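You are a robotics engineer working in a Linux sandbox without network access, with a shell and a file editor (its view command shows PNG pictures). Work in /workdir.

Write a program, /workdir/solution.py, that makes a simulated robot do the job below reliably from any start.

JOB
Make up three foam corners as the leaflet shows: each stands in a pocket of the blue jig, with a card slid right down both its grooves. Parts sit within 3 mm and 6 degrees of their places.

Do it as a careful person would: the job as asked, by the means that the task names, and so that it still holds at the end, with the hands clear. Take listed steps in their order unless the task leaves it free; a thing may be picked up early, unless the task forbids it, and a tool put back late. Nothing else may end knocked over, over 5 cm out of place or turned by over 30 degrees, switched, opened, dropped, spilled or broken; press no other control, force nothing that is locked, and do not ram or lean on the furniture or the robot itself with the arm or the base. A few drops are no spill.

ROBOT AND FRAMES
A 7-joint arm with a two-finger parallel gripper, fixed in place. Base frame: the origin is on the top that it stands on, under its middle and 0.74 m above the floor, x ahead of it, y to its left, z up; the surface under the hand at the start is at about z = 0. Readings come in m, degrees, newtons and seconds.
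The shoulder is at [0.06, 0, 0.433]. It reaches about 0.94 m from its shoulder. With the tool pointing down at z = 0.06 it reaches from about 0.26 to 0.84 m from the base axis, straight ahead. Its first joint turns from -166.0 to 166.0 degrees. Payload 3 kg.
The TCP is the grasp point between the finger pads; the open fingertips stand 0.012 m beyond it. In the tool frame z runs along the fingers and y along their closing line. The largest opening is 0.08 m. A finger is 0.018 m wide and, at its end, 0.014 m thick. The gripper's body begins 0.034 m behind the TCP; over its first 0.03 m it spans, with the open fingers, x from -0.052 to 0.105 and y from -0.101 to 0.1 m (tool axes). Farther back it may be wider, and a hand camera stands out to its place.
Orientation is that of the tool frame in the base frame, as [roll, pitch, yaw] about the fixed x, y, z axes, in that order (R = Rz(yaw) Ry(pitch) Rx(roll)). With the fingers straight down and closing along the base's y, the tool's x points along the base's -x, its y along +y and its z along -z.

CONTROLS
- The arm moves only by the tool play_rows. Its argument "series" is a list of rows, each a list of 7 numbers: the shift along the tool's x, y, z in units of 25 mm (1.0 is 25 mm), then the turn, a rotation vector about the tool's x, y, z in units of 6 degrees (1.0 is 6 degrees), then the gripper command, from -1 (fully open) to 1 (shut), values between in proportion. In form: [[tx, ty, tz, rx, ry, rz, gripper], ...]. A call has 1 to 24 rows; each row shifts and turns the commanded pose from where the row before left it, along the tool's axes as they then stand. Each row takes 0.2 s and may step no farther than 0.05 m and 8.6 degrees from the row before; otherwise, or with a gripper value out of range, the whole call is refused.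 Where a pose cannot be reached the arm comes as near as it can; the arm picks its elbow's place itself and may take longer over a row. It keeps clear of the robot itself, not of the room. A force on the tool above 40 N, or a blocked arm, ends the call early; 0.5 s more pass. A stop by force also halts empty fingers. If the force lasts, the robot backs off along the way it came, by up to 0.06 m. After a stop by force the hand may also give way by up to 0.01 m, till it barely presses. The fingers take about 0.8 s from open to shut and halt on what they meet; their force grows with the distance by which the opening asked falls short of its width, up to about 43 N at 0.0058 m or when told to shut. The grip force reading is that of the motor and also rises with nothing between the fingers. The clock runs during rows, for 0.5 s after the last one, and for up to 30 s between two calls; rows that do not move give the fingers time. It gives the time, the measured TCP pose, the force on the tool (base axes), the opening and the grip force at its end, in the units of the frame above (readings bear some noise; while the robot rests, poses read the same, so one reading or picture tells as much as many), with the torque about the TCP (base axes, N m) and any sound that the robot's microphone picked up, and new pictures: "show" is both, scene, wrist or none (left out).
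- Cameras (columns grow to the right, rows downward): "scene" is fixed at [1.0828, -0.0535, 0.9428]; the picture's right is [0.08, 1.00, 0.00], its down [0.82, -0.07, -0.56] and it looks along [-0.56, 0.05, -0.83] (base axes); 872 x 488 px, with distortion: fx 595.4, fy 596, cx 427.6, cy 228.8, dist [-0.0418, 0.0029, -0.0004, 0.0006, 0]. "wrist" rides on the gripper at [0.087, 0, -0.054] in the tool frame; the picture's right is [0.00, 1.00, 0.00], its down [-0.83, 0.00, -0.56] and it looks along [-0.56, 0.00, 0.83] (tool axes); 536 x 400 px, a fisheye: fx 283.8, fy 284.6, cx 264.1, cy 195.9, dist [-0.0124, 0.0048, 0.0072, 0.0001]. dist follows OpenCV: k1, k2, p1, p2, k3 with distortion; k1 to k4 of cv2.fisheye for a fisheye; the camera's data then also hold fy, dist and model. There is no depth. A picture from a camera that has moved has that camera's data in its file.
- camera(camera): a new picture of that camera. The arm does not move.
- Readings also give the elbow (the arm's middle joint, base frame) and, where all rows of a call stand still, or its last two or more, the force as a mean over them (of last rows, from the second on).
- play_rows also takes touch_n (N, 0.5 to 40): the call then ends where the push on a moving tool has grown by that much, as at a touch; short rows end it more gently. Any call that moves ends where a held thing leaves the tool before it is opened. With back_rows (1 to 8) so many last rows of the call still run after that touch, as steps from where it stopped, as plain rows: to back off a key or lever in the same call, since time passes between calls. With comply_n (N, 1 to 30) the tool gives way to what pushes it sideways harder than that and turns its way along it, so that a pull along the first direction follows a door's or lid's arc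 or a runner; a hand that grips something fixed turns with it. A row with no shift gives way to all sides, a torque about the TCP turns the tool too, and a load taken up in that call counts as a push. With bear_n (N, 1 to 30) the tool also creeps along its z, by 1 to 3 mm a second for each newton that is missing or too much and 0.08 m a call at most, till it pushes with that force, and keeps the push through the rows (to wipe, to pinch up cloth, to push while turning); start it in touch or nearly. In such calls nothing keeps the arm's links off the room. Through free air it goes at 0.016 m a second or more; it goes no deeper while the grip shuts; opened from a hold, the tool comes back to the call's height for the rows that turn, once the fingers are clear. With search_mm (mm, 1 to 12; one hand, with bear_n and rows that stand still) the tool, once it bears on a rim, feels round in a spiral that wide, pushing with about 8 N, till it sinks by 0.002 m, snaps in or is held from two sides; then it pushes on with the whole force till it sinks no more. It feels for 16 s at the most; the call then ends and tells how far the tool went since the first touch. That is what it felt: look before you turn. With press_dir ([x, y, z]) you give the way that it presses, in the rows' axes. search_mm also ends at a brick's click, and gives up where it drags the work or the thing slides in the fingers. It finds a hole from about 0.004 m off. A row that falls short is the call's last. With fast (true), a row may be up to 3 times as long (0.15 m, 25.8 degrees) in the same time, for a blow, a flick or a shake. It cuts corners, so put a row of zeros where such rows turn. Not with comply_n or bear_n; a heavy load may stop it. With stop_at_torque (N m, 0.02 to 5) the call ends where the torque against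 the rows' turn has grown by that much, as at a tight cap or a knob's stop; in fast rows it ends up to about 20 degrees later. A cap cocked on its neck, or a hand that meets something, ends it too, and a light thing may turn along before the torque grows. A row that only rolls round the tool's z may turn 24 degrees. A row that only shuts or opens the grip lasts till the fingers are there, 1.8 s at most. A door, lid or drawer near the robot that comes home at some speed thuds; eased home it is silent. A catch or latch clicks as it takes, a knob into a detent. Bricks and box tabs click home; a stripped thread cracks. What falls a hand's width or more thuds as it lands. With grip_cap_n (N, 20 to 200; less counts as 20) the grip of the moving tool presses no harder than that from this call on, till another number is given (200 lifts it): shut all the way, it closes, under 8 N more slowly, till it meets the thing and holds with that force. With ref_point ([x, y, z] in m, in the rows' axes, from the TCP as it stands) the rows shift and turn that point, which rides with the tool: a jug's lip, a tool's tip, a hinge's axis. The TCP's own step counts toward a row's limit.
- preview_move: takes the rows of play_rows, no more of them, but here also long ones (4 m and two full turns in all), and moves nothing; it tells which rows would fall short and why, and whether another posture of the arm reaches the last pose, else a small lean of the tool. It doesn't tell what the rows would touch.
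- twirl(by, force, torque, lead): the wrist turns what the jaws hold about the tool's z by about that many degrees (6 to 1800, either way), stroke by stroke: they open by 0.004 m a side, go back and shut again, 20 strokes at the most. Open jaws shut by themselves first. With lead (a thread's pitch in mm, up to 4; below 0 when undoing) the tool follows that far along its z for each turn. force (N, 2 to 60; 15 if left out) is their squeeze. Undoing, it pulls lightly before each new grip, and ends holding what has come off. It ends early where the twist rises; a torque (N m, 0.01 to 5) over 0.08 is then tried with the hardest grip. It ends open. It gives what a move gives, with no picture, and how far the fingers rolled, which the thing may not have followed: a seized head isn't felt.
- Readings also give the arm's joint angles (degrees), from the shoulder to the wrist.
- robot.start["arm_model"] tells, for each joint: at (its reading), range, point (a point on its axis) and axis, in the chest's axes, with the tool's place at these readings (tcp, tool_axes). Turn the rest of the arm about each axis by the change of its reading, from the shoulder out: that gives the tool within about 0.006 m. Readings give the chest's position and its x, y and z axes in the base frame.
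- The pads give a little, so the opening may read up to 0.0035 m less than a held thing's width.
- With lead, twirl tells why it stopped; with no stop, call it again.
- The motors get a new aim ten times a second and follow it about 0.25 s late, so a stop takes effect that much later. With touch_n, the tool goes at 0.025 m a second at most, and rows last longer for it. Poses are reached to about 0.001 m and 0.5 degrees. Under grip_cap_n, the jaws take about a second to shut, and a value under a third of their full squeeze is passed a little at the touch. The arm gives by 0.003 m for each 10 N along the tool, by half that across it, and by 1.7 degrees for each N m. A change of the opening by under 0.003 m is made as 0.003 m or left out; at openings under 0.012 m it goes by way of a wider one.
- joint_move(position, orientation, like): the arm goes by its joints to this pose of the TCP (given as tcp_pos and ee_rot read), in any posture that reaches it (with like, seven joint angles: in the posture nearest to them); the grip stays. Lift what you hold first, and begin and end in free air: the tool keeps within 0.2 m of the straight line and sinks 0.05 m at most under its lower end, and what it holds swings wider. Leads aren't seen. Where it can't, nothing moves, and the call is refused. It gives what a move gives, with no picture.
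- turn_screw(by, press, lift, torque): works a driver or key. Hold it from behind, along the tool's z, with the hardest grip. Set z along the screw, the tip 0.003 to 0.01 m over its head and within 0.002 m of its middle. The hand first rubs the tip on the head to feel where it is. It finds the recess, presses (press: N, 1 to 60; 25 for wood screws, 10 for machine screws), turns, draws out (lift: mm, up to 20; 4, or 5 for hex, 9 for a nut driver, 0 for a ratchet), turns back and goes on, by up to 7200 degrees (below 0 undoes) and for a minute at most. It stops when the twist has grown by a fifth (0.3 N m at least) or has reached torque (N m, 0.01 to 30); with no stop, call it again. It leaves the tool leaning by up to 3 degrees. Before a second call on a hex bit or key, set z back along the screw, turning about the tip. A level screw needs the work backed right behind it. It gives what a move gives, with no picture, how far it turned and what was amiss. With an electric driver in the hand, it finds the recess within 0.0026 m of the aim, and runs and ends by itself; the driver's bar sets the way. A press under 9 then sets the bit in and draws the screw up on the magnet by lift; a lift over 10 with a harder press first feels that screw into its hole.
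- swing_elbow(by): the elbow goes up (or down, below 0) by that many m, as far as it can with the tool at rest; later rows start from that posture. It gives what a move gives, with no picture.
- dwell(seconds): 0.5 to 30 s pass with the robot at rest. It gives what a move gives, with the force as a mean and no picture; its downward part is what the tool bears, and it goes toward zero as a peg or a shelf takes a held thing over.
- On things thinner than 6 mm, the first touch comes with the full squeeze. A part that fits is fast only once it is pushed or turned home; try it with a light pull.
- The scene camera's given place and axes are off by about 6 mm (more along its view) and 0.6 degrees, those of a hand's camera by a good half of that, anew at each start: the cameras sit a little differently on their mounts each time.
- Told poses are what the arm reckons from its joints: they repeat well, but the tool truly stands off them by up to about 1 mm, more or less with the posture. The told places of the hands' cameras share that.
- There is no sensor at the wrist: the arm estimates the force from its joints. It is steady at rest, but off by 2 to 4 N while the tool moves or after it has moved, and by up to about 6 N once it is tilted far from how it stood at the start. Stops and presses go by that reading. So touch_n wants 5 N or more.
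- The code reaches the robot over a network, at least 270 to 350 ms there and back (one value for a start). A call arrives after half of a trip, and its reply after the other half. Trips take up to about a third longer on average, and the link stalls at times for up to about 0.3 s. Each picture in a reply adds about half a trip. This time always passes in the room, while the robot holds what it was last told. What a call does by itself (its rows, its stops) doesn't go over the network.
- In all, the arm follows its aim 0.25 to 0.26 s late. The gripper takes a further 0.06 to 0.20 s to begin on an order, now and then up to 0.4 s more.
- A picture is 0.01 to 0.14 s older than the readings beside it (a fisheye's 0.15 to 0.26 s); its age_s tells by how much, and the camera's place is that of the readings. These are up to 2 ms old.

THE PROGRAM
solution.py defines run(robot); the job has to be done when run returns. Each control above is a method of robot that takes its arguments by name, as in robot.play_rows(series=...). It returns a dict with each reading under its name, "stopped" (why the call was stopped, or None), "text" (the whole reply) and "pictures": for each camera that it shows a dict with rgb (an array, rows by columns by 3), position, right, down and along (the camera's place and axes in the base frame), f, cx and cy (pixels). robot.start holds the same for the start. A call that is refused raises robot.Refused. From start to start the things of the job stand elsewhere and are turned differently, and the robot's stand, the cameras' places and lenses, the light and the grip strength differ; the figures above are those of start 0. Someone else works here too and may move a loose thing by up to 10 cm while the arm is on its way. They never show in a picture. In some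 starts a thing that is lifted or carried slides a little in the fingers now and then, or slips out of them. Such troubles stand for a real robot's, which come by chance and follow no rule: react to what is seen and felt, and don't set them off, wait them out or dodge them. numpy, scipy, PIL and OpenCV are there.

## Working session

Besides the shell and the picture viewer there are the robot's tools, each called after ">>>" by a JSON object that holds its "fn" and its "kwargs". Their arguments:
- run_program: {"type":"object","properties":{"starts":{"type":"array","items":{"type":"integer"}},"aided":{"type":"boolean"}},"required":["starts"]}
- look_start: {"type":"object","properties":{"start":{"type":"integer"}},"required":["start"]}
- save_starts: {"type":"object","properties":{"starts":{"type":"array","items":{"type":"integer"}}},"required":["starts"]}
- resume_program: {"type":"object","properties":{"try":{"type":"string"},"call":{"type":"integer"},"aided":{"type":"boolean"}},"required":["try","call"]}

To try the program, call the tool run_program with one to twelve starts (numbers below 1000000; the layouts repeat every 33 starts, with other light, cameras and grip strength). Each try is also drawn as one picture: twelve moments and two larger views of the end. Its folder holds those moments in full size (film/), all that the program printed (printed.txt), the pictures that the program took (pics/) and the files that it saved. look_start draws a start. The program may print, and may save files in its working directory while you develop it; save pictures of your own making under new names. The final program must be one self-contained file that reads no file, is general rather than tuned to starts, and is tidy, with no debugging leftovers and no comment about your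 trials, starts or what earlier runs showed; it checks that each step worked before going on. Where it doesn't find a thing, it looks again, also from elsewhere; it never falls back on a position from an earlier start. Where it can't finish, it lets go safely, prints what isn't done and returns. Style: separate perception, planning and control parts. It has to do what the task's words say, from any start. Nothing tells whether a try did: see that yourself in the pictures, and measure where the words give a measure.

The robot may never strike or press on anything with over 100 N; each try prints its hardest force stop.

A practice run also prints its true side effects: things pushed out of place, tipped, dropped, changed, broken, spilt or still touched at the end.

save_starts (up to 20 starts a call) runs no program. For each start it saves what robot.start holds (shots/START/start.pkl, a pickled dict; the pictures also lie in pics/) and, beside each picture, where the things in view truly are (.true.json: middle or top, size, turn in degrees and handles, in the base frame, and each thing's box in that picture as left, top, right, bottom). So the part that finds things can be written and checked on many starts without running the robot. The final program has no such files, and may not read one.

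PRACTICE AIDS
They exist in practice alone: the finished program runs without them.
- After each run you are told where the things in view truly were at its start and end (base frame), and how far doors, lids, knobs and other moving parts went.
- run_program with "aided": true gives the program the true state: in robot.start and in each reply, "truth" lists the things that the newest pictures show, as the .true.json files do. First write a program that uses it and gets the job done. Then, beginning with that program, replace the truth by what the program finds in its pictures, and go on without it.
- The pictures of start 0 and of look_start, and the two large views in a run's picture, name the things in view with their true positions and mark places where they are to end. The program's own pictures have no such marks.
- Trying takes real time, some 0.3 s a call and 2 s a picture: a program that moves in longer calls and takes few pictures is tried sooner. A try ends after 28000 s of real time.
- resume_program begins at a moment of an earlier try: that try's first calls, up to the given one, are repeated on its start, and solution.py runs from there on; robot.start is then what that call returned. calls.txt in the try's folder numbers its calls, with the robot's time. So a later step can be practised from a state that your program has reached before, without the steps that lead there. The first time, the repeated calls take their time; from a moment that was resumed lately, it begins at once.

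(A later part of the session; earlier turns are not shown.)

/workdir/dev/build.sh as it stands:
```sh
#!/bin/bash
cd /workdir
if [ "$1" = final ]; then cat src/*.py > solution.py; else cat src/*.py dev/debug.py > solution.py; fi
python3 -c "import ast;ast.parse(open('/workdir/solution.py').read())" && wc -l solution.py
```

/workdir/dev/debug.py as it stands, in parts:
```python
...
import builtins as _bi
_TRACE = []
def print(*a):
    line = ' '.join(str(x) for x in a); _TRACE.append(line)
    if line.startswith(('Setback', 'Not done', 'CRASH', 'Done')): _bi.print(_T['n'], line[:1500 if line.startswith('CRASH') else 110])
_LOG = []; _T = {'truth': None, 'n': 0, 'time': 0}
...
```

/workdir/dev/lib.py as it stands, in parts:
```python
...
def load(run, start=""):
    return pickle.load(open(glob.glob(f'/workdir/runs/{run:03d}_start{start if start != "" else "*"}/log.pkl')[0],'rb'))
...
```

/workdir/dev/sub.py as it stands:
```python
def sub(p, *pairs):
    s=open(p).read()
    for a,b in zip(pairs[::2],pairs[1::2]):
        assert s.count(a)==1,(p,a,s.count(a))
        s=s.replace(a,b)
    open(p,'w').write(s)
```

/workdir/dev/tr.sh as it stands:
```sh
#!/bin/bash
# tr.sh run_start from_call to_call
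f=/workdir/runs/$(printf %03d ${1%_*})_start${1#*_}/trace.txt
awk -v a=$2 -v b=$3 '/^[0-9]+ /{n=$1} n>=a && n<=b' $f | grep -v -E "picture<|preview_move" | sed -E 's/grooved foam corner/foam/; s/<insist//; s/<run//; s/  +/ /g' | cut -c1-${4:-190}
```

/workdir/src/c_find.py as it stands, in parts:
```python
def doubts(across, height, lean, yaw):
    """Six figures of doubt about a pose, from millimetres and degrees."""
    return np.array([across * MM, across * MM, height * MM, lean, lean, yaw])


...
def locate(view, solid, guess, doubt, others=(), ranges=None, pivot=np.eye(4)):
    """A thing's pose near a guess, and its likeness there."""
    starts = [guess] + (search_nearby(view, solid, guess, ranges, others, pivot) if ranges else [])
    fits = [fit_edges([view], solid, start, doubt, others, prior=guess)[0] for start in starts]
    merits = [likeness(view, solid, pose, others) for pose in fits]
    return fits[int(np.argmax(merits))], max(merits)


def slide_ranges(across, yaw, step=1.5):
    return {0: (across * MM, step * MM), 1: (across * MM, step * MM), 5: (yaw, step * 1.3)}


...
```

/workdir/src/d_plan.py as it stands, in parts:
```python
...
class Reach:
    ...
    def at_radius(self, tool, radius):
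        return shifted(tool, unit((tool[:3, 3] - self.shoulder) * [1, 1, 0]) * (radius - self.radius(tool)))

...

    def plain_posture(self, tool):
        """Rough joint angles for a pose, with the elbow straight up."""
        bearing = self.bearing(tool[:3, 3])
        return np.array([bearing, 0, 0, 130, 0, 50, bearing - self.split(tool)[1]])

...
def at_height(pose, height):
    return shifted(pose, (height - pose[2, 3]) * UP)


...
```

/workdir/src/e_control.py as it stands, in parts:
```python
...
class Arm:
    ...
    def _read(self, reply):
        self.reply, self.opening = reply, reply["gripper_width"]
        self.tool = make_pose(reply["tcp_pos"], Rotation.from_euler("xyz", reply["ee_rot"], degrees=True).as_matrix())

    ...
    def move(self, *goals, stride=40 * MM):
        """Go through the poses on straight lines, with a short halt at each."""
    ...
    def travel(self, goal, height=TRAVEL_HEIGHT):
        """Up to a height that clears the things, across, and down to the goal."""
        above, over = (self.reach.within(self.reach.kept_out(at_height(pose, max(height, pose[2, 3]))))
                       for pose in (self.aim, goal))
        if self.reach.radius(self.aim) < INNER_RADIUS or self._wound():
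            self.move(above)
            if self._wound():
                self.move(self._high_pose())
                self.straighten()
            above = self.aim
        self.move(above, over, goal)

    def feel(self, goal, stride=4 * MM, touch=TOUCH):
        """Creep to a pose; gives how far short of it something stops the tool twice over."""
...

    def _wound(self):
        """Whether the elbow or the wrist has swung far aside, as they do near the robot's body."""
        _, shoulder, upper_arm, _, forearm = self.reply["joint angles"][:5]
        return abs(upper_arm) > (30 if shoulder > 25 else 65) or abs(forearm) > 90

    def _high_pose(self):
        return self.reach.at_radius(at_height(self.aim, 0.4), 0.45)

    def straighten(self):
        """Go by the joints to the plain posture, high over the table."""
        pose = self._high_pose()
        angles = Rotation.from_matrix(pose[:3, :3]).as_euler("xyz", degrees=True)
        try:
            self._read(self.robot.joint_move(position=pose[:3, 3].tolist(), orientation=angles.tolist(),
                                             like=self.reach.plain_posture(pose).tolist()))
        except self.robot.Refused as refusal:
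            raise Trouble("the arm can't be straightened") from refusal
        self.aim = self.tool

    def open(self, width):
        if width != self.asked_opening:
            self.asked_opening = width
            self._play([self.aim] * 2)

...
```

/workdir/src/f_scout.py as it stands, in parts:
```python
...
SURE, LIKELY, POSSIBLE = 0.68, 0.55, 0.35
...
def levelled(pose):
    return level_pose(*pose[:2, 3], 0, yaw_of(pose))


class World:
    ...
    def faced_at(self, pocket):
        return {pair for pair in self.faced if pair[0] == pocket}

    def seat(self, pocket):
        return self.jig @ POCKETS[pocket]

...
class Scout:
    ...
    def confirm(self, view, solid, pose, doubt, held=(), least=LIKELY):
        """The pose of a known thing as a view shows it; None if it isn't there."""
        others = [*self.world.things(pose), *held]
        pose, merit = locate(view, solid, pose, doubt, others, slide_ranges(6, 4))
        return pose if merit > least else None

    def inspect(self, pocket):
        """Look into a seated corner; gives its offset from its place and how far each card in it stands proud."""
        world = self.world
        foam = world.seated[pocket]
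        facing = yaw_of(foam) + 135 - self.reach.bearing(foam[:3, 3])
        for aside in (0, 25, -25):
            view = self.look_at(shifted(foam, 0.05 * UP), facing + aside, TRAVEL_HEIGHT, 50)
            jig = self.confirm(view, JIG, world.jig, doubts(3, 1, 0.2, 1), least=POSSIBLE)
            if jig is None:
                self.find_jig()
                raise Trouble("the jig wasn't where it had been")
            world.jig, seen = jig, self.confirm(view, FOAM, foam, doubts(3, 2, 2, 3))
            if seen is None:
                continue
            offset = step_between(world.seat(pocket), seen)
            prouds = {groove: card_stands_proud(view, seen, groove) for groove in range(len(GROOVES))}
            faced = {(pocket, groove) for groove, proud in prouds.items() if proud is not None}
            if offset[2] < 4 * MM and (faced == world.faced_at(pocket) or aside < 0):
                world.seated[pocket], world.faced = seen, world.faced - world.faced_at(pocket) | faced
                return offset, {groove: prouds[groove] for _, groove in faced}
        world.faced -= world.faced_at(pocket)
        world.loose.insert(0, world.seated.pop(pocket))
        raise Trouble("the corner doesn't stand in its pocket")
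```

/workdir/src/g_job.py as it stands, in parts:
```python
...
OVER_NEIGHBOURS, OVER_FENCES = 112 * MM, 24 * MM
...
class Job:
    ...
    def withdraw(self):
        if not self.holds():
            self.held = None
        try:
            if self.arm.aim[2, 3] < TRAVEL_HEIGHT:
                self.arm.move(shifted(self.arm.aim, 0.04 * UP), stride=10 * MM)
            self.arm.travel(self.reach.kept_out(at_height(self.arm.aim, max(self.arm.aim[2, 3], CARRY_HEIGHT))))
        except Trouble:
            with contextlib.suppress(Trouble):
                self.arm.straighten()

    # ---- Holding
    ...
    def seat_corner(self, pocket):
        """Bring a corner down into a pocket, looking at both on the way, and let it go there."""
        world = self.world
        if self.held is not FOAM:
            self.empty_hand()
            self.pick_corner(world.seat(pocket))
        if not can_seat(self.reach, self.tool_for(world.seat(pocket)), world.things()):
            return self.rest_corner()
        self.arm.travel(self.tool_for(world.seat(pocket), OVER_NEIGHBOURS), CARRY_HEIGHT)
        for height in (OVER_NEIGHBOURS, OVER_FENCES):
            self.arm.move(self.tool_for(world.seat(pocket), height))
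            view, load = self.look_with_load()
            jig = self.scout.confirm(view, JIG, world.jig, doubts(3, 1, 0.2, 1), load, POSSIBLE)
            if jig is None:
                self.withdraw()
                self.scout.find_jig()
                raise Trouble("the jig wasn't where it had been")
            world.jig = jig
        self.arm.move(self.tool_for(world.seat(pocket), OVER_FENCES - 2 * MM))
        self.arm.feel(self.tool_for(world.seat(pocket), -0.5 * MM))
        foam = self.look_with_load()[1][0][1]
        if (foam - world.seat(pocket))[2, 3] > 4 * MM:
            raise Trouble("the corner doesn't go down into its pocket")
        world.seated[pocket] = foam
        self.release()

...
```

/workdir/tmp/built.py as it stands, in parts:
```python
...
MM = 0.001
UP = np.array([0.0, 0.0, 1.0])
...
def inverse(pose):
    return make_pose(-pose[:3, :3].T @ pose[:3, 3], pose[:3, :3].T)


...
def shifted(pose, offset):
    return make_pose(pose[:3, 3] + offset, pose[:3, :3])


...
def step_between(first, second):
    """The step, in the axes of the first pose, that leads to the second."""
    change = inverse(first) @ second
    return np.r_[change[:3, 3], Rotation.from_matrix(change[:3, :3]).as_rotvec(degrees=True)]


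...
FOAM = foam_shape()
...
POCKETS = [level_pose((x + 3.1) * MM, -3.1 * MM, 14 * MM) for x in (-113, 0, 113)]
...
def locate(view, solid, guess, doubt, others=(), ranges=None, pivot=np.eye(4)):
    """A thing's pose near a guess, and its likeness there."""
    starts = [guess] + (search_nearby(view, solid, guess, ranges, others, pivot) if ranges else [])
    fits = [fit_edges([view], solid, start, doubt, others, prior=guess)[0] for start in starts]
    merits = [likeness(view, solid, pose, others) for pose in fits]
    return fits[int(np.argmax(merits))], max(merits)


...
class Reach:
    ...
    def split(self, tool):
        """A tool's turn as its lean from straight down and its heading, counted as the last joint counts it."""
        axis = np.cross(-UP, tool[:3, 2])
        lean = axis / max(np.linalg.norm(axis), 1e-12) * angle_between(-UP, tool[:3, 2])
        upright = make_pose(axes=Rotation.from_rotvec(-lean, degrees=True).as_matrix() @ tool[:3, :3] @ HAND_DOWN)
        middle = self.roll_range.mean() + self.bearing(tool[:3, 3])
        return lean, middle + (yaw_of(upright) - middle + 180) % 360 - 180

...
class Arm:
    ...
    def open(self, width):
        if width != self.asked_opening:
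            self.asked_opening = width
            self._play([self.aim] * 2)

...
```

>>> {"fn": "resume_program", "kwargs": {"try": "016_start6", "call": 27}}

```text
start 6: the program ran to its end; ended at 80 s after 5 calls; force stops 0; side effects: fc corner2 is still touched; picture: runs/017_start6/film.png
truly, at the start (base frame, m): corner jig middle [0.413, 0.301, 0.015], turned -106.0 degrees; grooved foam corner middle [0.883, 0.277, 0.055], turned -150.0 degrees; kraft facing card middle [0.166, 0.348, 0.047], turned 173.0 degrees; kraft facing card middle [0.159, 0.29, 0.047], turned 173.0 degrees; grooved foam corner middle [0.679, 0.237, 0.056], turned -69.0 degrees; kraft facing card middle [0.153, 0.238, 0.047], turned 173.0 degrees; kraft facing card middle [0.082, 0.354, 0.047], turned 173.0 degrees; grooved foam corner middle [0.697, 0.375, 0.056], turned 112.0 degrees; kraft facing card middle [0.076, 0.3, 0.047], turned 173.0 degrees; kraft facing card middle [0.069, 0.245, 0.047], turned 173.0 degrees; corner leaflet middle [0.436, -0.037, 0.133], turned -174.0 degrees; corner board middle [0.719, 0.315, 0.003], turned -161.0 degrees
truly, at the end (base frame, m): corner jig middle [0.413, 0.301, 0.015], turned -106.0 degrees; grooved foam corner middle [0.883, 0.277, 0.055], turned -150.0 degrees; kraft facing card middle [0.166, 0.348, 0.047], turned 173.0 degrees; kraft facing card middle [0.159, 0.29, 0.047], turned 173.0 degrees; grooved foam corner middle [0.447, 0.154, 0.365], turned -69.0 degrees; kraft facing card middle [0.153, 0.238, 0.047], turned 173.0 degrees; kraft facing card middle [0.082, 0.354, 0.047], turned 173.0 degrees; grooved foam corner middle [0.697, 0.375, 0.056], turned 112.0 degrees; kraft facing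 card middle [0.076, 0.3, 0.047], turned 173.0 degrees; kraft facing card middle [0.069, 0.245, 0.047], turned 173.0 degrees; corner leaflet middle [0.436, -0.037, 0.133], turned -174.0 degrees
start 74.6 [0.4827 0.1553 0.4002] [-180.0, -0.2, -68.5] [-93.1, 32.1, 118.0, 137.7, -32.1, 62.8, -66.5] [0.1249, -0.1391, 0.7212] 0.0197 None elbow: [0.1249, -0.1391, 0.7212]
refused it found no way there; nothing moved
swing 76.9 [0.4827 0.1551 0.4005] [179.9, 0.0, -68.5] [-129.5, 16.7, 150.7, 139.3, -9.8, 55.9, -83.8] [0.0769, -0.0419, 0.756] 0.0197 None elbow: [0.0769, -0.0419, 0.756]
swing 78.0 [0.4829 0.1551 0.4006] [179.9, 0.0, -68.5] [-129.5, 16.7, 150.6, 139.3, -9.8, 55.9, -83.7] [0.0769, -0.043, 0.7559] 0.0197 None elbow: [0.0769, -0.043, 0.7559]
swing 79.2 [0.4829 0.1551 0.4005] [179.9, 0.0, -68.5] [-129.5, 16.7, 150.6, 139.3, -9.8, 55.9, -83.7] [0.0769, -0.043, 0.7559] 0.0197 None elbow: [0.0769, -0.043, 0.7559]
time: 79.2
tcp_pos: [0.4829, 0.1551, 0.4005]
ee_rot: [179.9, 0.0, -68.5]
ft_force: [-1.7, 1.3, 1.4]
torque: [-0.04, -0.16, 0.09]
gripper_width: 0.0197
grasp_force: 23.1
joint angles: [-129.5, 16.7, 150.6, 139.3, -9.8, 55.9, -83.7]
elbow: [0.0769, -0.043, 0.7559]
out of reach, approached as far as the arm can: row 1
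chest position: [0.0, 0.0001, 0.4332]
chest axes: [[1.0, 0.0, 0.0], [0.0, 1.0, 0.0], [0.0, 0.0, 1.0]]
refused it found no way there; nothing moved
```

```bash
cd /workdir && python3 - <<'EOF'
import pickle,numpy as np,re,glob
s=pickle.load(open('shots/0/start.pkl','rb')); m=s['arm_model']
np.set_printoptions(precision=3,suppress=True)
print(m['range']); print(m['at'])
for i in sorted(int(x.split('/')[1]) for x in glob.glob('shots/*/start.pkl')):
    s=pickle.load(open(f'shots/{i}/start.pkl','rb')); print(i, np.round(s['joint angles']).astype(int).tolist(), end='; ')
print()
for f in ('016_start6','016_start13'):
    k=0
    for l in open(f'runs/{f}/trace.txt'):
        m=re.match(r'(\d+) \d+s (\S+) n\d+ p\[(.*?)\].* q\[(.*?)\]',l)
        if m and ('travel' in m[2] or 'straighten' in m[2]) and int(m[1])<(28 if f[-1]=='6' else 265):
            p=np.array(m[3].split(),float); print(m[1],m[2][-14:],'r%.0f z%.0f'%(np.hypot(p[0]-60,p[1]),p[2]),' '.join(m[4].split()),end=' | ' if k%3<2 else '\n'); k+=1
    print()
EOF
```

```text
[[-164.0, 164.0], [-99.0, 99.0], [-164.0, 164.0], [6.0, 174.0], [-164.0, 164.0], [-33.0, 179.0], [-209.0, 119.0]]
[41.4, -12.25, -62.86, 149.78, -18.14, 37.31, -6.32]
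0 [41, -12, -63, 150, -18, 37, -6]; 1 [74, -4, 12, 136, 1, 48, 86]; 2 [47, -11, 2, 144, 1, 47, 48]; 4 [7, 1, 1, 137, 0, 42, 8]; 5 [4, -2, 2, 145, 0, 37, 5]; 6 [25, 6, 0, 136, 0, 38, 26]; 7 [74, -11, 11, 152, 3, 39, 82]; 8 [-1, -14, 0, 148, 0, 46, -2]; 9 [46, 4, 0, 135, 0, 41, 46]; 10 [49, 4, 0, 141, 0, 35, 49]; 11 [47, -4, 3, 143, 0, 41, 50]; 12 [2, -4, 3, 151, 0, 32, 5]; 13 [12, -11, 2, 149, 1, 41, 14]; 14 [53, -20, 3, 158, 1, 42, 55]; 15 [81, 1, 0, 140, 0, 39, 81]; 16 [64, 4, 0, 136, 0, 40, 64]; 17 [56, -14, 43, 155, 16, 36, 85]; 18 [2, -13, 1, 148, 0, 45, 2]; 19 [2, -19, 2, 152, 1, 47, 4]; 20 [86, -1, 2, 146, 0, 34, 89]; 21 [46, 2, 0, 146, 0, 32, 46]; 22 [32, 9, 0, 136, 0, 36, 32]; 23 [3, -8, 3, 150, 0, 38, 5]; 24 [44, -8, 2, 155, 1, 32, 46]; 25 [29, 9, 0, 136, 0, 35, 30]; 26 [61, -12, 1, 155, 0, 37, 61]; 27 [36, 0, 0, 132, 0, 48, 37]; 28 [64, -7, 4, 142, 1, 45, 67]; 29 [39, 0, 0, 132, 0, 48, 40]; 30 [39, 6, 1, 140, 0, 34, 41]; 31 [45, -4, 2, 137, 0, 47, 47]; 32 [97, 3, 0, 140, 0, 37, 97]; 36 [25, 0, 0, 146, 0, 34, 25]; 
3 travel<look_at r359 z320 35 -21 6 158 3 47 -2 | 5 <travel<survey r360 z320 35 -21 6 158 3 47 -2 | 6 <travel<survey r465 z260 28 3 12 144 -1 33 61
8 <travel<survey r465 z190 21 14 18 144 -11 23 -12 | 10 <travel<survey r464 z261 8 3 32 144 -3 33 -98 | 12 <travel<survey r464 z191 6 16 32 144 -21 24 -155
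14 travel<look_at r361 z320 23 -38 61 155 39 58 -30 | 16 travel<look_at r508 z320 -34 7 55 130 -7 50 5 | 19 el<grip_corner r698 z144 -15 60 44 87 -49 53 -66
27 el<seat_corner r450 z400 -93 32 118 138 -32 63 -66 | 
3 travel<look_at r360 z320 -5 -21 -13 158 -6 48 4 | 5 <travel<survey r360 z320 -5 -21 -13 158 -6 48 5 | 6 <travel<survey r421 z260 -11 -3 -7 152 -1 31 60
8 <travel<survey r421 z190 -14 9 -3 152 2 19 -22 | 10 <travel<survey r421 z260 -17 -3 0 152 0 31 -100 | 12 <travel<survey r422 z190 -19 9 2 152 -1 20 -169
14 travel<look_at r360 z320 -20 -28 44 157 24 51 -18 | 16 travel<look_at r360 z320 -20 -28 44 157 24 51 -18 | 17 travel<look_at r528 z319 -54 8 22 126 -4 51 3
20 el<grip_corner r686 z145 -57 51 26 92 -29 44 -65 | 28 el<seat_corner r450 z399 -75 -19 39 139 14 56 -93 | 29 el<seat_corner r450 z400 -33 -15 -1 140 0 55 -81
30 el<seat_corner r497 z216 -29 13 3 138 -1 28 19 | 40 travel<look_at r505 z190 -8 18 -8 137 -8 23 81 | 42 travel<look_at r360 z319 22 -20 1 158 0 47 0
45 l<grip_at_slot r361 z190 33 2 -13 163 2 15 -118 | 54 l<grip_at_slot r360 z190 53 2 -16 163 2 14 -100 | 61 avel<face_wall r360 z225 63 -6 -28 163 -8 23 -95
62 avel<face_wall r490 z224 25 17 -45 138 23 32 -2 | 63 avel<face_wall r503 z212 22 21 -44 136 28 32 0 | 75 travel<look_at r500 z190 19 24 -40 136 32 30 -3
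76 travel<look_at r504 z190 40 30 -51 135 38 29 48 | 79 l<grip_at_slot r451 z400 102 30 -121 140 24 57 54 | 80 l<grip_at_slot r450 z400 -16 -15 1 141 -6 53 78
81 l<grip_at_slot r363 z242 18 -9 -8 162 -6 27 -65 | 82 l<grip_at_slot r359 z189 27 2 -6 163 0 15 -116 | 89 avel<face_wall r360 z225 26 -6 -5 163 -2 22 -114
90 avel<face_wall r545 z213 5 22 -27 128 18 34 -80 | 102 travel<look_at r505 z190 43 33 -54 135 42 31 47 | 104 travel<look_at r504 z320 71 22 -87 135 23 45 57
105 travel<look_at r450 z400 99 33 -118 140 28 58 52 | 106 travel<look_at r450 z400 -16 -15 1 141 -7 53 78 | 107 travel<look_at r645 z320 -29 26 -7 99 4 60 -2
110 el<grip_corner r764 z146 -33 61 -7 65 8 54 0 | 118 el<seat_corner r392 z217 -14 0 -7 158 -1 21 25 | 128 travel<look_at r407 z190 4 7 -14 155 -14 17 93
131 l<grip_at_slot r360 z190 12 2 13 163 -6 16 -49 | 132 l<grip_at_slot r360 z190 16 2 21 163 -2 15 -97 | 139 avel<face_wall r369 z225 -25 -5 15 162 4 23 2
140 avel<face_wall r397 z213 -30 2 12 157 -1 22 27 | 152 travel<look_at r406 z190 -17 7 6 155 -21 18 98 | 155 l<grip_at_slot r361 z190 -17 2 29 162 -11 16 -43
156 l<grip_at_slot r364 z190 -15 3 38 162 -6 15 -108 | 163 avel<face_wall r442 z213 -37 8 19 149 -6 24 -58 | 175 travel<look_at r407 z190 -7 7 -3 155 -18 18 96
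177 travel<look_at r651 z321 -17 26 -2 98 1 60 -1 | 180 el<grip_corner r798 z145 -20 66 0 59 -3 48 -20 | 188 el<seat_corner r354 z215 -30 -5 24 165 43 16 -93
199 ravel<withdraw r360 z190 -28 2 23 163 50 11 -100 | 200 ravel<withdraw r360 z225 -29 -6 22 165 41 18 -92 | 201 el<seat_corner r360 z214 -28 -4 21 164 46 16 -97
213 travel<look_at r359 z190 -27 2 21 163 53 11 -104 | 214 travel<look_at r360 z190 -5 2 6 162 -22 17 112 | 216 el<grip_corner r357 z153 -16 10 5 162 -7 8 -49
226 travel<look_at r359 z190 -20 2 11 163 0 15 -54 | 227 travel<look_at r360 z190 -6 2 6 162 -22 17 111 | 230 l<grip_at_slot r369 z190 1 3 26 161 -10 18 -29
231 l<grip_at_slot r397 z190 0 8 36 156 -15 18 -86 | 238 avel<face_wall r358 z225 -34 -7 36 164 11 22 7 | 239 avel<face_wall r300 z213 -36 -14 34 173 24 19 20
251 travel<look_at r360 z190 -56 3 44 163 -7 15 40 | 252 travel<look_at r360 z191 -41 3 40 162 -26 17 114 | 255 l<grip_at_slot r395 z190 -53 19 67 153 -46 27 -24
256 l<grip_at_slot r415 z190 -52 32 70 148 -59 35 -68 | 263 avel<face_wall r435 z225 -56 30 78 146 -51 39 -73 | 264 avel<face_wall r449 z400 -80 39 114 137 -39 67 -79
```

```bash
cd /workdir && cat > tmp/e.py <<'EOF'
exec(open('dev/sub.py').read())
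s=open('src/e_control.py').read()
a=s.index('    def _wound(self):'); b=s.index('    def open(self, width):')
s=s[:a]+'''    def _wound(self):
        """Whether the upper arm or the forearm has rolled far round, as they do near the robot's body."""
        _, _, upper_arm, _, forearm = self.reply["joint angles"][:5]
        return abs(upper_arm) > 60 or abs(forearm) > 90

    def _raise_elbow(self):
        _, shoulder, upper_arm = self.reply["joint angles"][:3]
        if abs(upper_arm) > 20 and abs(shoulder) > 5:
            self._read(self.robot.swing_elbow(by=0.3))

    def straighten(self):
        """Go by the joints to the plain posture, high over the table."""
        pose = self.reach.upright_place(self.aim)
        with contextlib.suppress(Trouble):
            self.move(pose)
        self._raise_elbow()
        angles = Rotation.from_matrix(pose[:3, :3]).as_euler("xyz", degrees=True)
        with contextlib.suppress(self.robot.Refused):
            self._read(self.robot.joint_move(position=pose[:3, 3].tolist(), orientation=angles.tolist(),
                                             like=self.reach.plain_posture(pose).tolist()))
        self.aim = self.tool

'''+s[b:]
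open('src/e_control.py','w').write(s)
sub('src/e_control.py','''            self.move(above)
            if self._wound():
                self.move(self._high_pose())
                self.straighten()
            above = self.aim
        self.move(above, over, goal)
''','''            self.move(above)
            self._raise_elbow()
            if self._wound():
                self.straighten()
            above = self.aim
        self.move(above, over, goal)
        self._raise_elbow()
''')
sub('src/d_plan.py','''    def plain_posture(self, tool):''','''    def upright_place(self, tool):
        """The pose, moved to where the upper arm stands upright, so that it can roll without swinging the hand."""
        return shifted(self.at_radius(at_height(tool, 0.4), 0.54), self.hand_length * (tool[:3, 2] + UP))

    def plain_posture(self, tool):''',
'[bearing, 0, 0, 130, 0, 50,','[bearing, 0, 0, 120, 0, 60,')
sub('src/g_job.py','''            with contextlib.suppress(Trouble):
                self.arm.straighten()
''','''            self.arm.straighten()
''',
'''        for height in (OVER_NEIGHBOURS, OVER_FENCES):
''','''        for height, doubt in ((OVER_NEIGHBOURS, 3), (OVER_FENCES, 1)):
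''','''world.jig, doubts(3, 1, 0.2, 1), load, POSSIBLE)''','''world.jig, doubts(doubt, 1, 0.2, 1), load, POSSIBLE)''')
sub('src/f_scout.py','slide_ranges(6, 4))','slide_ranges(2 * doubt[0] / MM, 4))')
sub('src/c_find.py','''    return fits[int(np.argmax(merits))], max(merits)
''','''    best = int(np.argmax(merits)) if max(merits) > merits[0] + 0.05 else 0
    return fits[best], merits[best]
''')
sub('dev/debug.py',"if line.startswith(('Setback', 'Not done', 'CRASH', 'Done')): _bi.print","if line.startswith(('Setback', 'Not done', 'CRASH', 'Done')) and line not in _SAID[-2:] + [_SAID.append(line)]: _bi.print",'_TRACE = []','_TRACE = []; _SAID = []')
EOF
python3 tmp/e.py; dev/build.sh; grep -E "OFFSET|centre_corner" runs/016_start13/trace.txt | cut -c1-150
```

```text
1655 solution.py
   OFFSET 0 [ 0.7 -0.2  0.3] [-0.1  0.1  0.4] {}
   OFFSET 0 [ 0. -1.  0.] [-0.1  0.1  0. ] {0: -1}
   OFFSET 0 [-0.7 -0.9  0.3] [-0.1  0.1  0.1] {1: -1, 0: -1}
   OFFSET 1 [1.4 0.3 0.4] [-0.1  0.1  0.2] {}
   OFFSET 1 [1.1 0.3 0.4] [-0.2 -0.1 -0. ] {0: -1}
   OFFSET 1 [1.2 0.3 0.5] [-0.1  0.  -0.2] {0: -1, 1: -1}
   OFFSET 2 [ 2.3 -0.2  2.1] [ 0.  -0.3 -0.2] {}
218 446s move<grip_corner<centre_corner n1 p[412.4 -56.9 137.5] r[-180.0, -0.1, -135.0] w46.5 F[-1.1, 0.4, -0.6] q[-14  14   3 162  -9   5 -48]  
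219 448s feel<grip_corner<centre_corner n9 p[412.2 -57.1 102.2] r[179.7, 0.3, -135.0] w46.5 F[-0.5, -0.6, 0.3] q[-12  22   1 159 -10  -1 -47]  
221 452s feel<centre_corner<advance n1 p[413.9 -59.1 102. ] r[-179.7, 0.6, -134.6] w19.5 F[-0.7, 0.4, -1.9] q[-12  22   0 159 -10  -2 -48] STOP stoppe
222 453s feel<centre_corner<advance n1 p[412.2 -56.4 103.1] r[-179.7, 0.0, -134.7] w19.3 F[-1.8, -2.2, -2.3] q[-10  22  -1 159 -10  -2 -47]  
223 455s feel<centre_corner<advance n2 p[412.7 -58.1 101.8] r[-179.9, 0.3, -134.7] w19.5 F[-2.3, -0.8, -0.1] q[-12  22   0 159 -10  -2 -47] STOP stopp
224 456s open<release<centre_corner n2 p[412.8 -58.1 101.8] r[-179.9, 0.3, -134.7] w46.5 F[-2.5, -0.9, -0.1] q[-12  22   0 159 -10  -2 -47]  
225 458s move<release<centre_corner n3 p[411.8 -58.  147.2] r[-179.9, 0.3, -134.7] w46.5 F[-1.3, 0.9, -3.5] q[-17  12   5 162  -8   6 -49]  
   OFFSET 2 [ 1.7 -0.2  1.7] [ 0.1 -0.3  0.1] {}
   OFFSET 2 [ 0.6 -1.3  1.5] [ 0.  -0.3  0.1] {0: -1}
```

>>> {"fn": "run_program", "kwargs": {"starts": [13,6], "aided": true}}

```text
start 13: the program ran to its end; ended at 574 s after 283 calls; force stops 0; side effects: none; picture: runs/018_start13/film.png
truly, at the start (base frame, m): corner jig middle [0.461, -0.126, 0.015], turned 135.0 degrees; grooved foam corner middle [0.695, -0.447, 0.056], turned 139.0 degrees; kraft facing card middle [0.326, 0.09, 0.047], turned 135.0 degrees; kraft facing card middle [0.285, 0.049, 0.047], turned 135.0 degrees; grooved foam corner middle [0.607, -0.357, 0.056], turned -133.0 degrees; kraft facing card middle [0.248, 0.012, 0.047], turned 135.0 degrees; kraft facing card middle [0.264, 0.147, 0.047], turned 135.0 degrees; grooved foam corner middle [0.808, -0.245, 0.052], turned 92.0 degrees; kraft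 facing card middle [0.225, 0.108, 0.047], turned 135.0 degrees; kraft facing card middle [0.186, 0.069, 0.047], turned 135.0 degrees; card stand middle [0.256, 0.079, 0.012], turned 135.0 degrees
truly, at the end (base frame, m): corner jig middle [0.461, -0.126, 0.015], turned 135.0 degrees; grooved foam corner middle [0.46, -0.121, 0.064], turned 135.0 degrees; kraft facing card middle [0.407, -0.05, 0.073], turned 45.0 degrees; kraft facing card middle [0.485, -0.13, 0.073], turned 45.0 degrees; grooved foam corner middle [0.542, -0.201, 0.064], turned 135.0 degrees; kraft facing card middle [0.567, -0.209, 0.073], turned 45.0 degrees; kraft facing card middle [0.359, -0.05, 0.073], turned -45.0 degrees; grooved foam corner middle [0.383, -0.041, 0.064], turned 135.0 degrees; kraft facing card middle [0.436, -0.13, 0.073], turned -45.0 degrees; kraft facing card middle [0.518, -0.21, 0.073], turned -45.0 degrees; card stand middle [0.258, 0.077, 0.012], turned 137.0 degrees
110 Setback: the corner isn't where it was.
283 Done: three corners are made up.

start 6: the program ran to its end; ended at 606 s after 298 calls; force stops 0; side effects: none; picture: runs/018_start6/film.png
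truly, at the start (base frame, m): corner jig middle [0.413, 0.301, 0.015], turned -106.0 degrees; grooved foam corner middle [0.883, 0.277, 0.055], turned -150.0 degrees; kraft facing card middle [0.166, 0.348, 0.047], turned 173.0 degrees; kraft facing card middle [0.159, 0.29, 0.047], turned 173.0 degrees; grooved foam corner middle [0.679, 0.237, 0.056], turned -69.0 degrees; kraft facing card middle [0.153, 0.238, 0.047], turned 173.0 degrees; kraft facing card middle [0.082, 0.354, 0.047], turned 173.0 degrees; grooved foam corner middle [0.697, 0.375, 0.056], turned 112.0 degrees; kraft facing card middle [0.076, 0.3, 0.047], turned 173.0 degrees; kraft facing card middle [0.069, 0.245, 0.047], turned 173.0 degrees; corner leaflet middle [0.436, -0.037, 0.133], turned -174.0 degrees; corner board middle [0.719, 0.315, 0.003], turned -161.0 degrees
truly, at the end (base frame, m): corner jig middle [0.413, 0.301, 0.015], turned -105.0 degrees; grooved foam corner middle [0.379, 0.19, 0.064], turned -105.0 degrees; kraft facing card middle [0.375, 0.216, 0.073], turned 164.0 degrees; kraft facing card middle [0.404, 0.325, 0.073], turned 164.0 degrees; grooved foam corner middle [0.439, 0.408, 0.064], turned -106.0 degrees; kraft facing card middle [0.436, 0.434, 0.073], turned 164.0 degrees; kraft facing card middle [0.4, 0.173, 0.073], turned 75.0 degrees; grooved foam corner middle [0.408, 0.3, 0.064], turned -106.0 degrees; kraft facing card middle [0.428, 0.283, 0.073], turned 74.0 degrees; kraft facing card middle [0.459, 0.392, 0.073], turned 74.0 degrees; card stand middle [0.119, 0.294, 0.012], turned 174.0 degrees
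298 Done: three corners are made up.
```

```bash
cd /workdir && dev/tr.sh 18_13 105 116 200; cat > tmp/e.py <<'EOF'
exec(open('dev/sub.py').read())
sub('src/f_scout.py','''        pose, merit = locate(view, solid, pose, doubt, others,''','''        pose, merit = locate(view, solid, pose if solid is FOAM else levelled(pose), doubt, others,''',
'''            world.jig, seen = jig, self.confirm(view, FOAM, foam, doubts(3, 2, 2, 3))
''','''            world.jig, seat = jig, jig @ POCKETS[pocket]
            foam = world.seated[pocket] = seat @ levelled(inverse(seat) @ foam)
            seen = self.confirm(view, FOAM, foam, doubts(3, 0.2, 0.1, 3))
''','offset = step_between(world.seat(pocket), seen)','offset = step_between(seat, seen)',
'if offset[2] < 4 * MM and (faced == world.faced_at(pocket) or aside < 0):','if np.abs(offset[:2]).max() < 7 * MM and (faced == world.faced_at(pocket) or aside < 0):')
EOF
python3 tmp/e.py; dev/build.sh
```

```text
105 224s move<travel<look_at n13 p[ 588.1 -370.7 318.8] r[179.9, -4.3, 145.0] w10.5 F[-0.1, 1.2, -1.4] q[-10 28 -29 99 15 61 -10] 
106 225s travel<look_at<seek n0 p[ 588.1 -370.9 320. ] r[180.0, -4.1, 144.7] w10.5 F[0.6, -0.5, 0.4] q[-21 26 -16 99 8 60 -5] out of reach, approached as far as the arm can: row 1
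 VIEW 24 wrist
 find foam (696.1 -447.0 5.4 y139.2 t0.1) merit 0.91 err [ 1. 0. -0.6] 0.2 1.1s
 find foam (816.4 -246.5 4.6 y92.1 t4.1) merit 0.80 err [6.7 1.8 2.5] 0.1 1.1s
 find foam (751.0 -487.4 5.7 y-38.0 t2.0) merit 0.61 err [ 55.5 -42.1 -0.3] 3.0 1.1s
 grasp ((0, 1, np.float64(0.056), 0, 0), 'spare 31.2')
108 229s open<grip_corner<pick_corner n2 p[ 588.1 -370.9 319.7] r[-180.0, -4.2, 144.7] w46.5 F[0.6, -0.5, 0.4] q[-21 26 -16 99 8 60 -5] 
109 231s move<travel<grip_corner n8 p[ 664.9 -466.3 145.2] r[179.9, -0.1, 139.4] w46.5 F[0.0, -0.6, -1.7] q[-30 62 -13 64 14 55 -3] 
 VIEW 25 wrist
 locate foam (696.6 -440.3 5.3 y143.3 t0.6) merit 0.19 moved [ 4.1 -5.4 -0.1] [ 0.4 -0.4 4.2] err [ 45.1 -26.2 -0.7] 6.3
Setback: the corner isn't where it was.
111 234s move<withdraw n4 p[ 664.8 -466. 184.8] r[179.9, -0.1, 139.4] w46.5 F[-1.1, -0.9, -2.3] q[-29 58 -13 66 14 57 -3] 
112 236s move<travel<withdraw n3 p[ 665.1 -465.4 224.9] r[179.9, -0.2, 139.4] w46.5 F[-0.8, -0.1, -2.1] q[-29 54 -14 67 13 60 -3] 
113 238s move<travel<look_at n8 p[ 587.4 -369.6 319.8] r[179.9, -3.9, 144.5] w46.5 F[1.4, -0.8, -2.3] q[-22 26 -15 100 8 59 -4] 
 VIEW 26 wrist
 find foam (652.6 -413.1 5.1 y137.4 t0.3) merit 0.91 err [ 0.4 0.8 -0.9] 0.4 1.3s
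 find foam (803.6 -247.8 3.8 y91.9 t5.5) merit 0.90 err [-1.3 0.9 1.6] -0.1 1.3s
 grasp ((0, 1, np.float64(0.056), 0, 0), 'spare 86.6')
115 243s move<travel<grip_corner n7 p[ 620.2 -432.6 143.4] r[179.9, 0.2, 137.4] w46.5 F[0.3, -0.9, 0.2] q[-27 51 -13 86 14 44 -3] 
 VIEW 27 wrist
 locate foam (652.7 -413.3 5.3 y137.4 t0.1) merit 0.90 moved [-0.1 0. 0.2] [ 0.1 -0.1 -0. ] err [ 0.6 0.7 -0.7] 0.4
1657 solution.py
```

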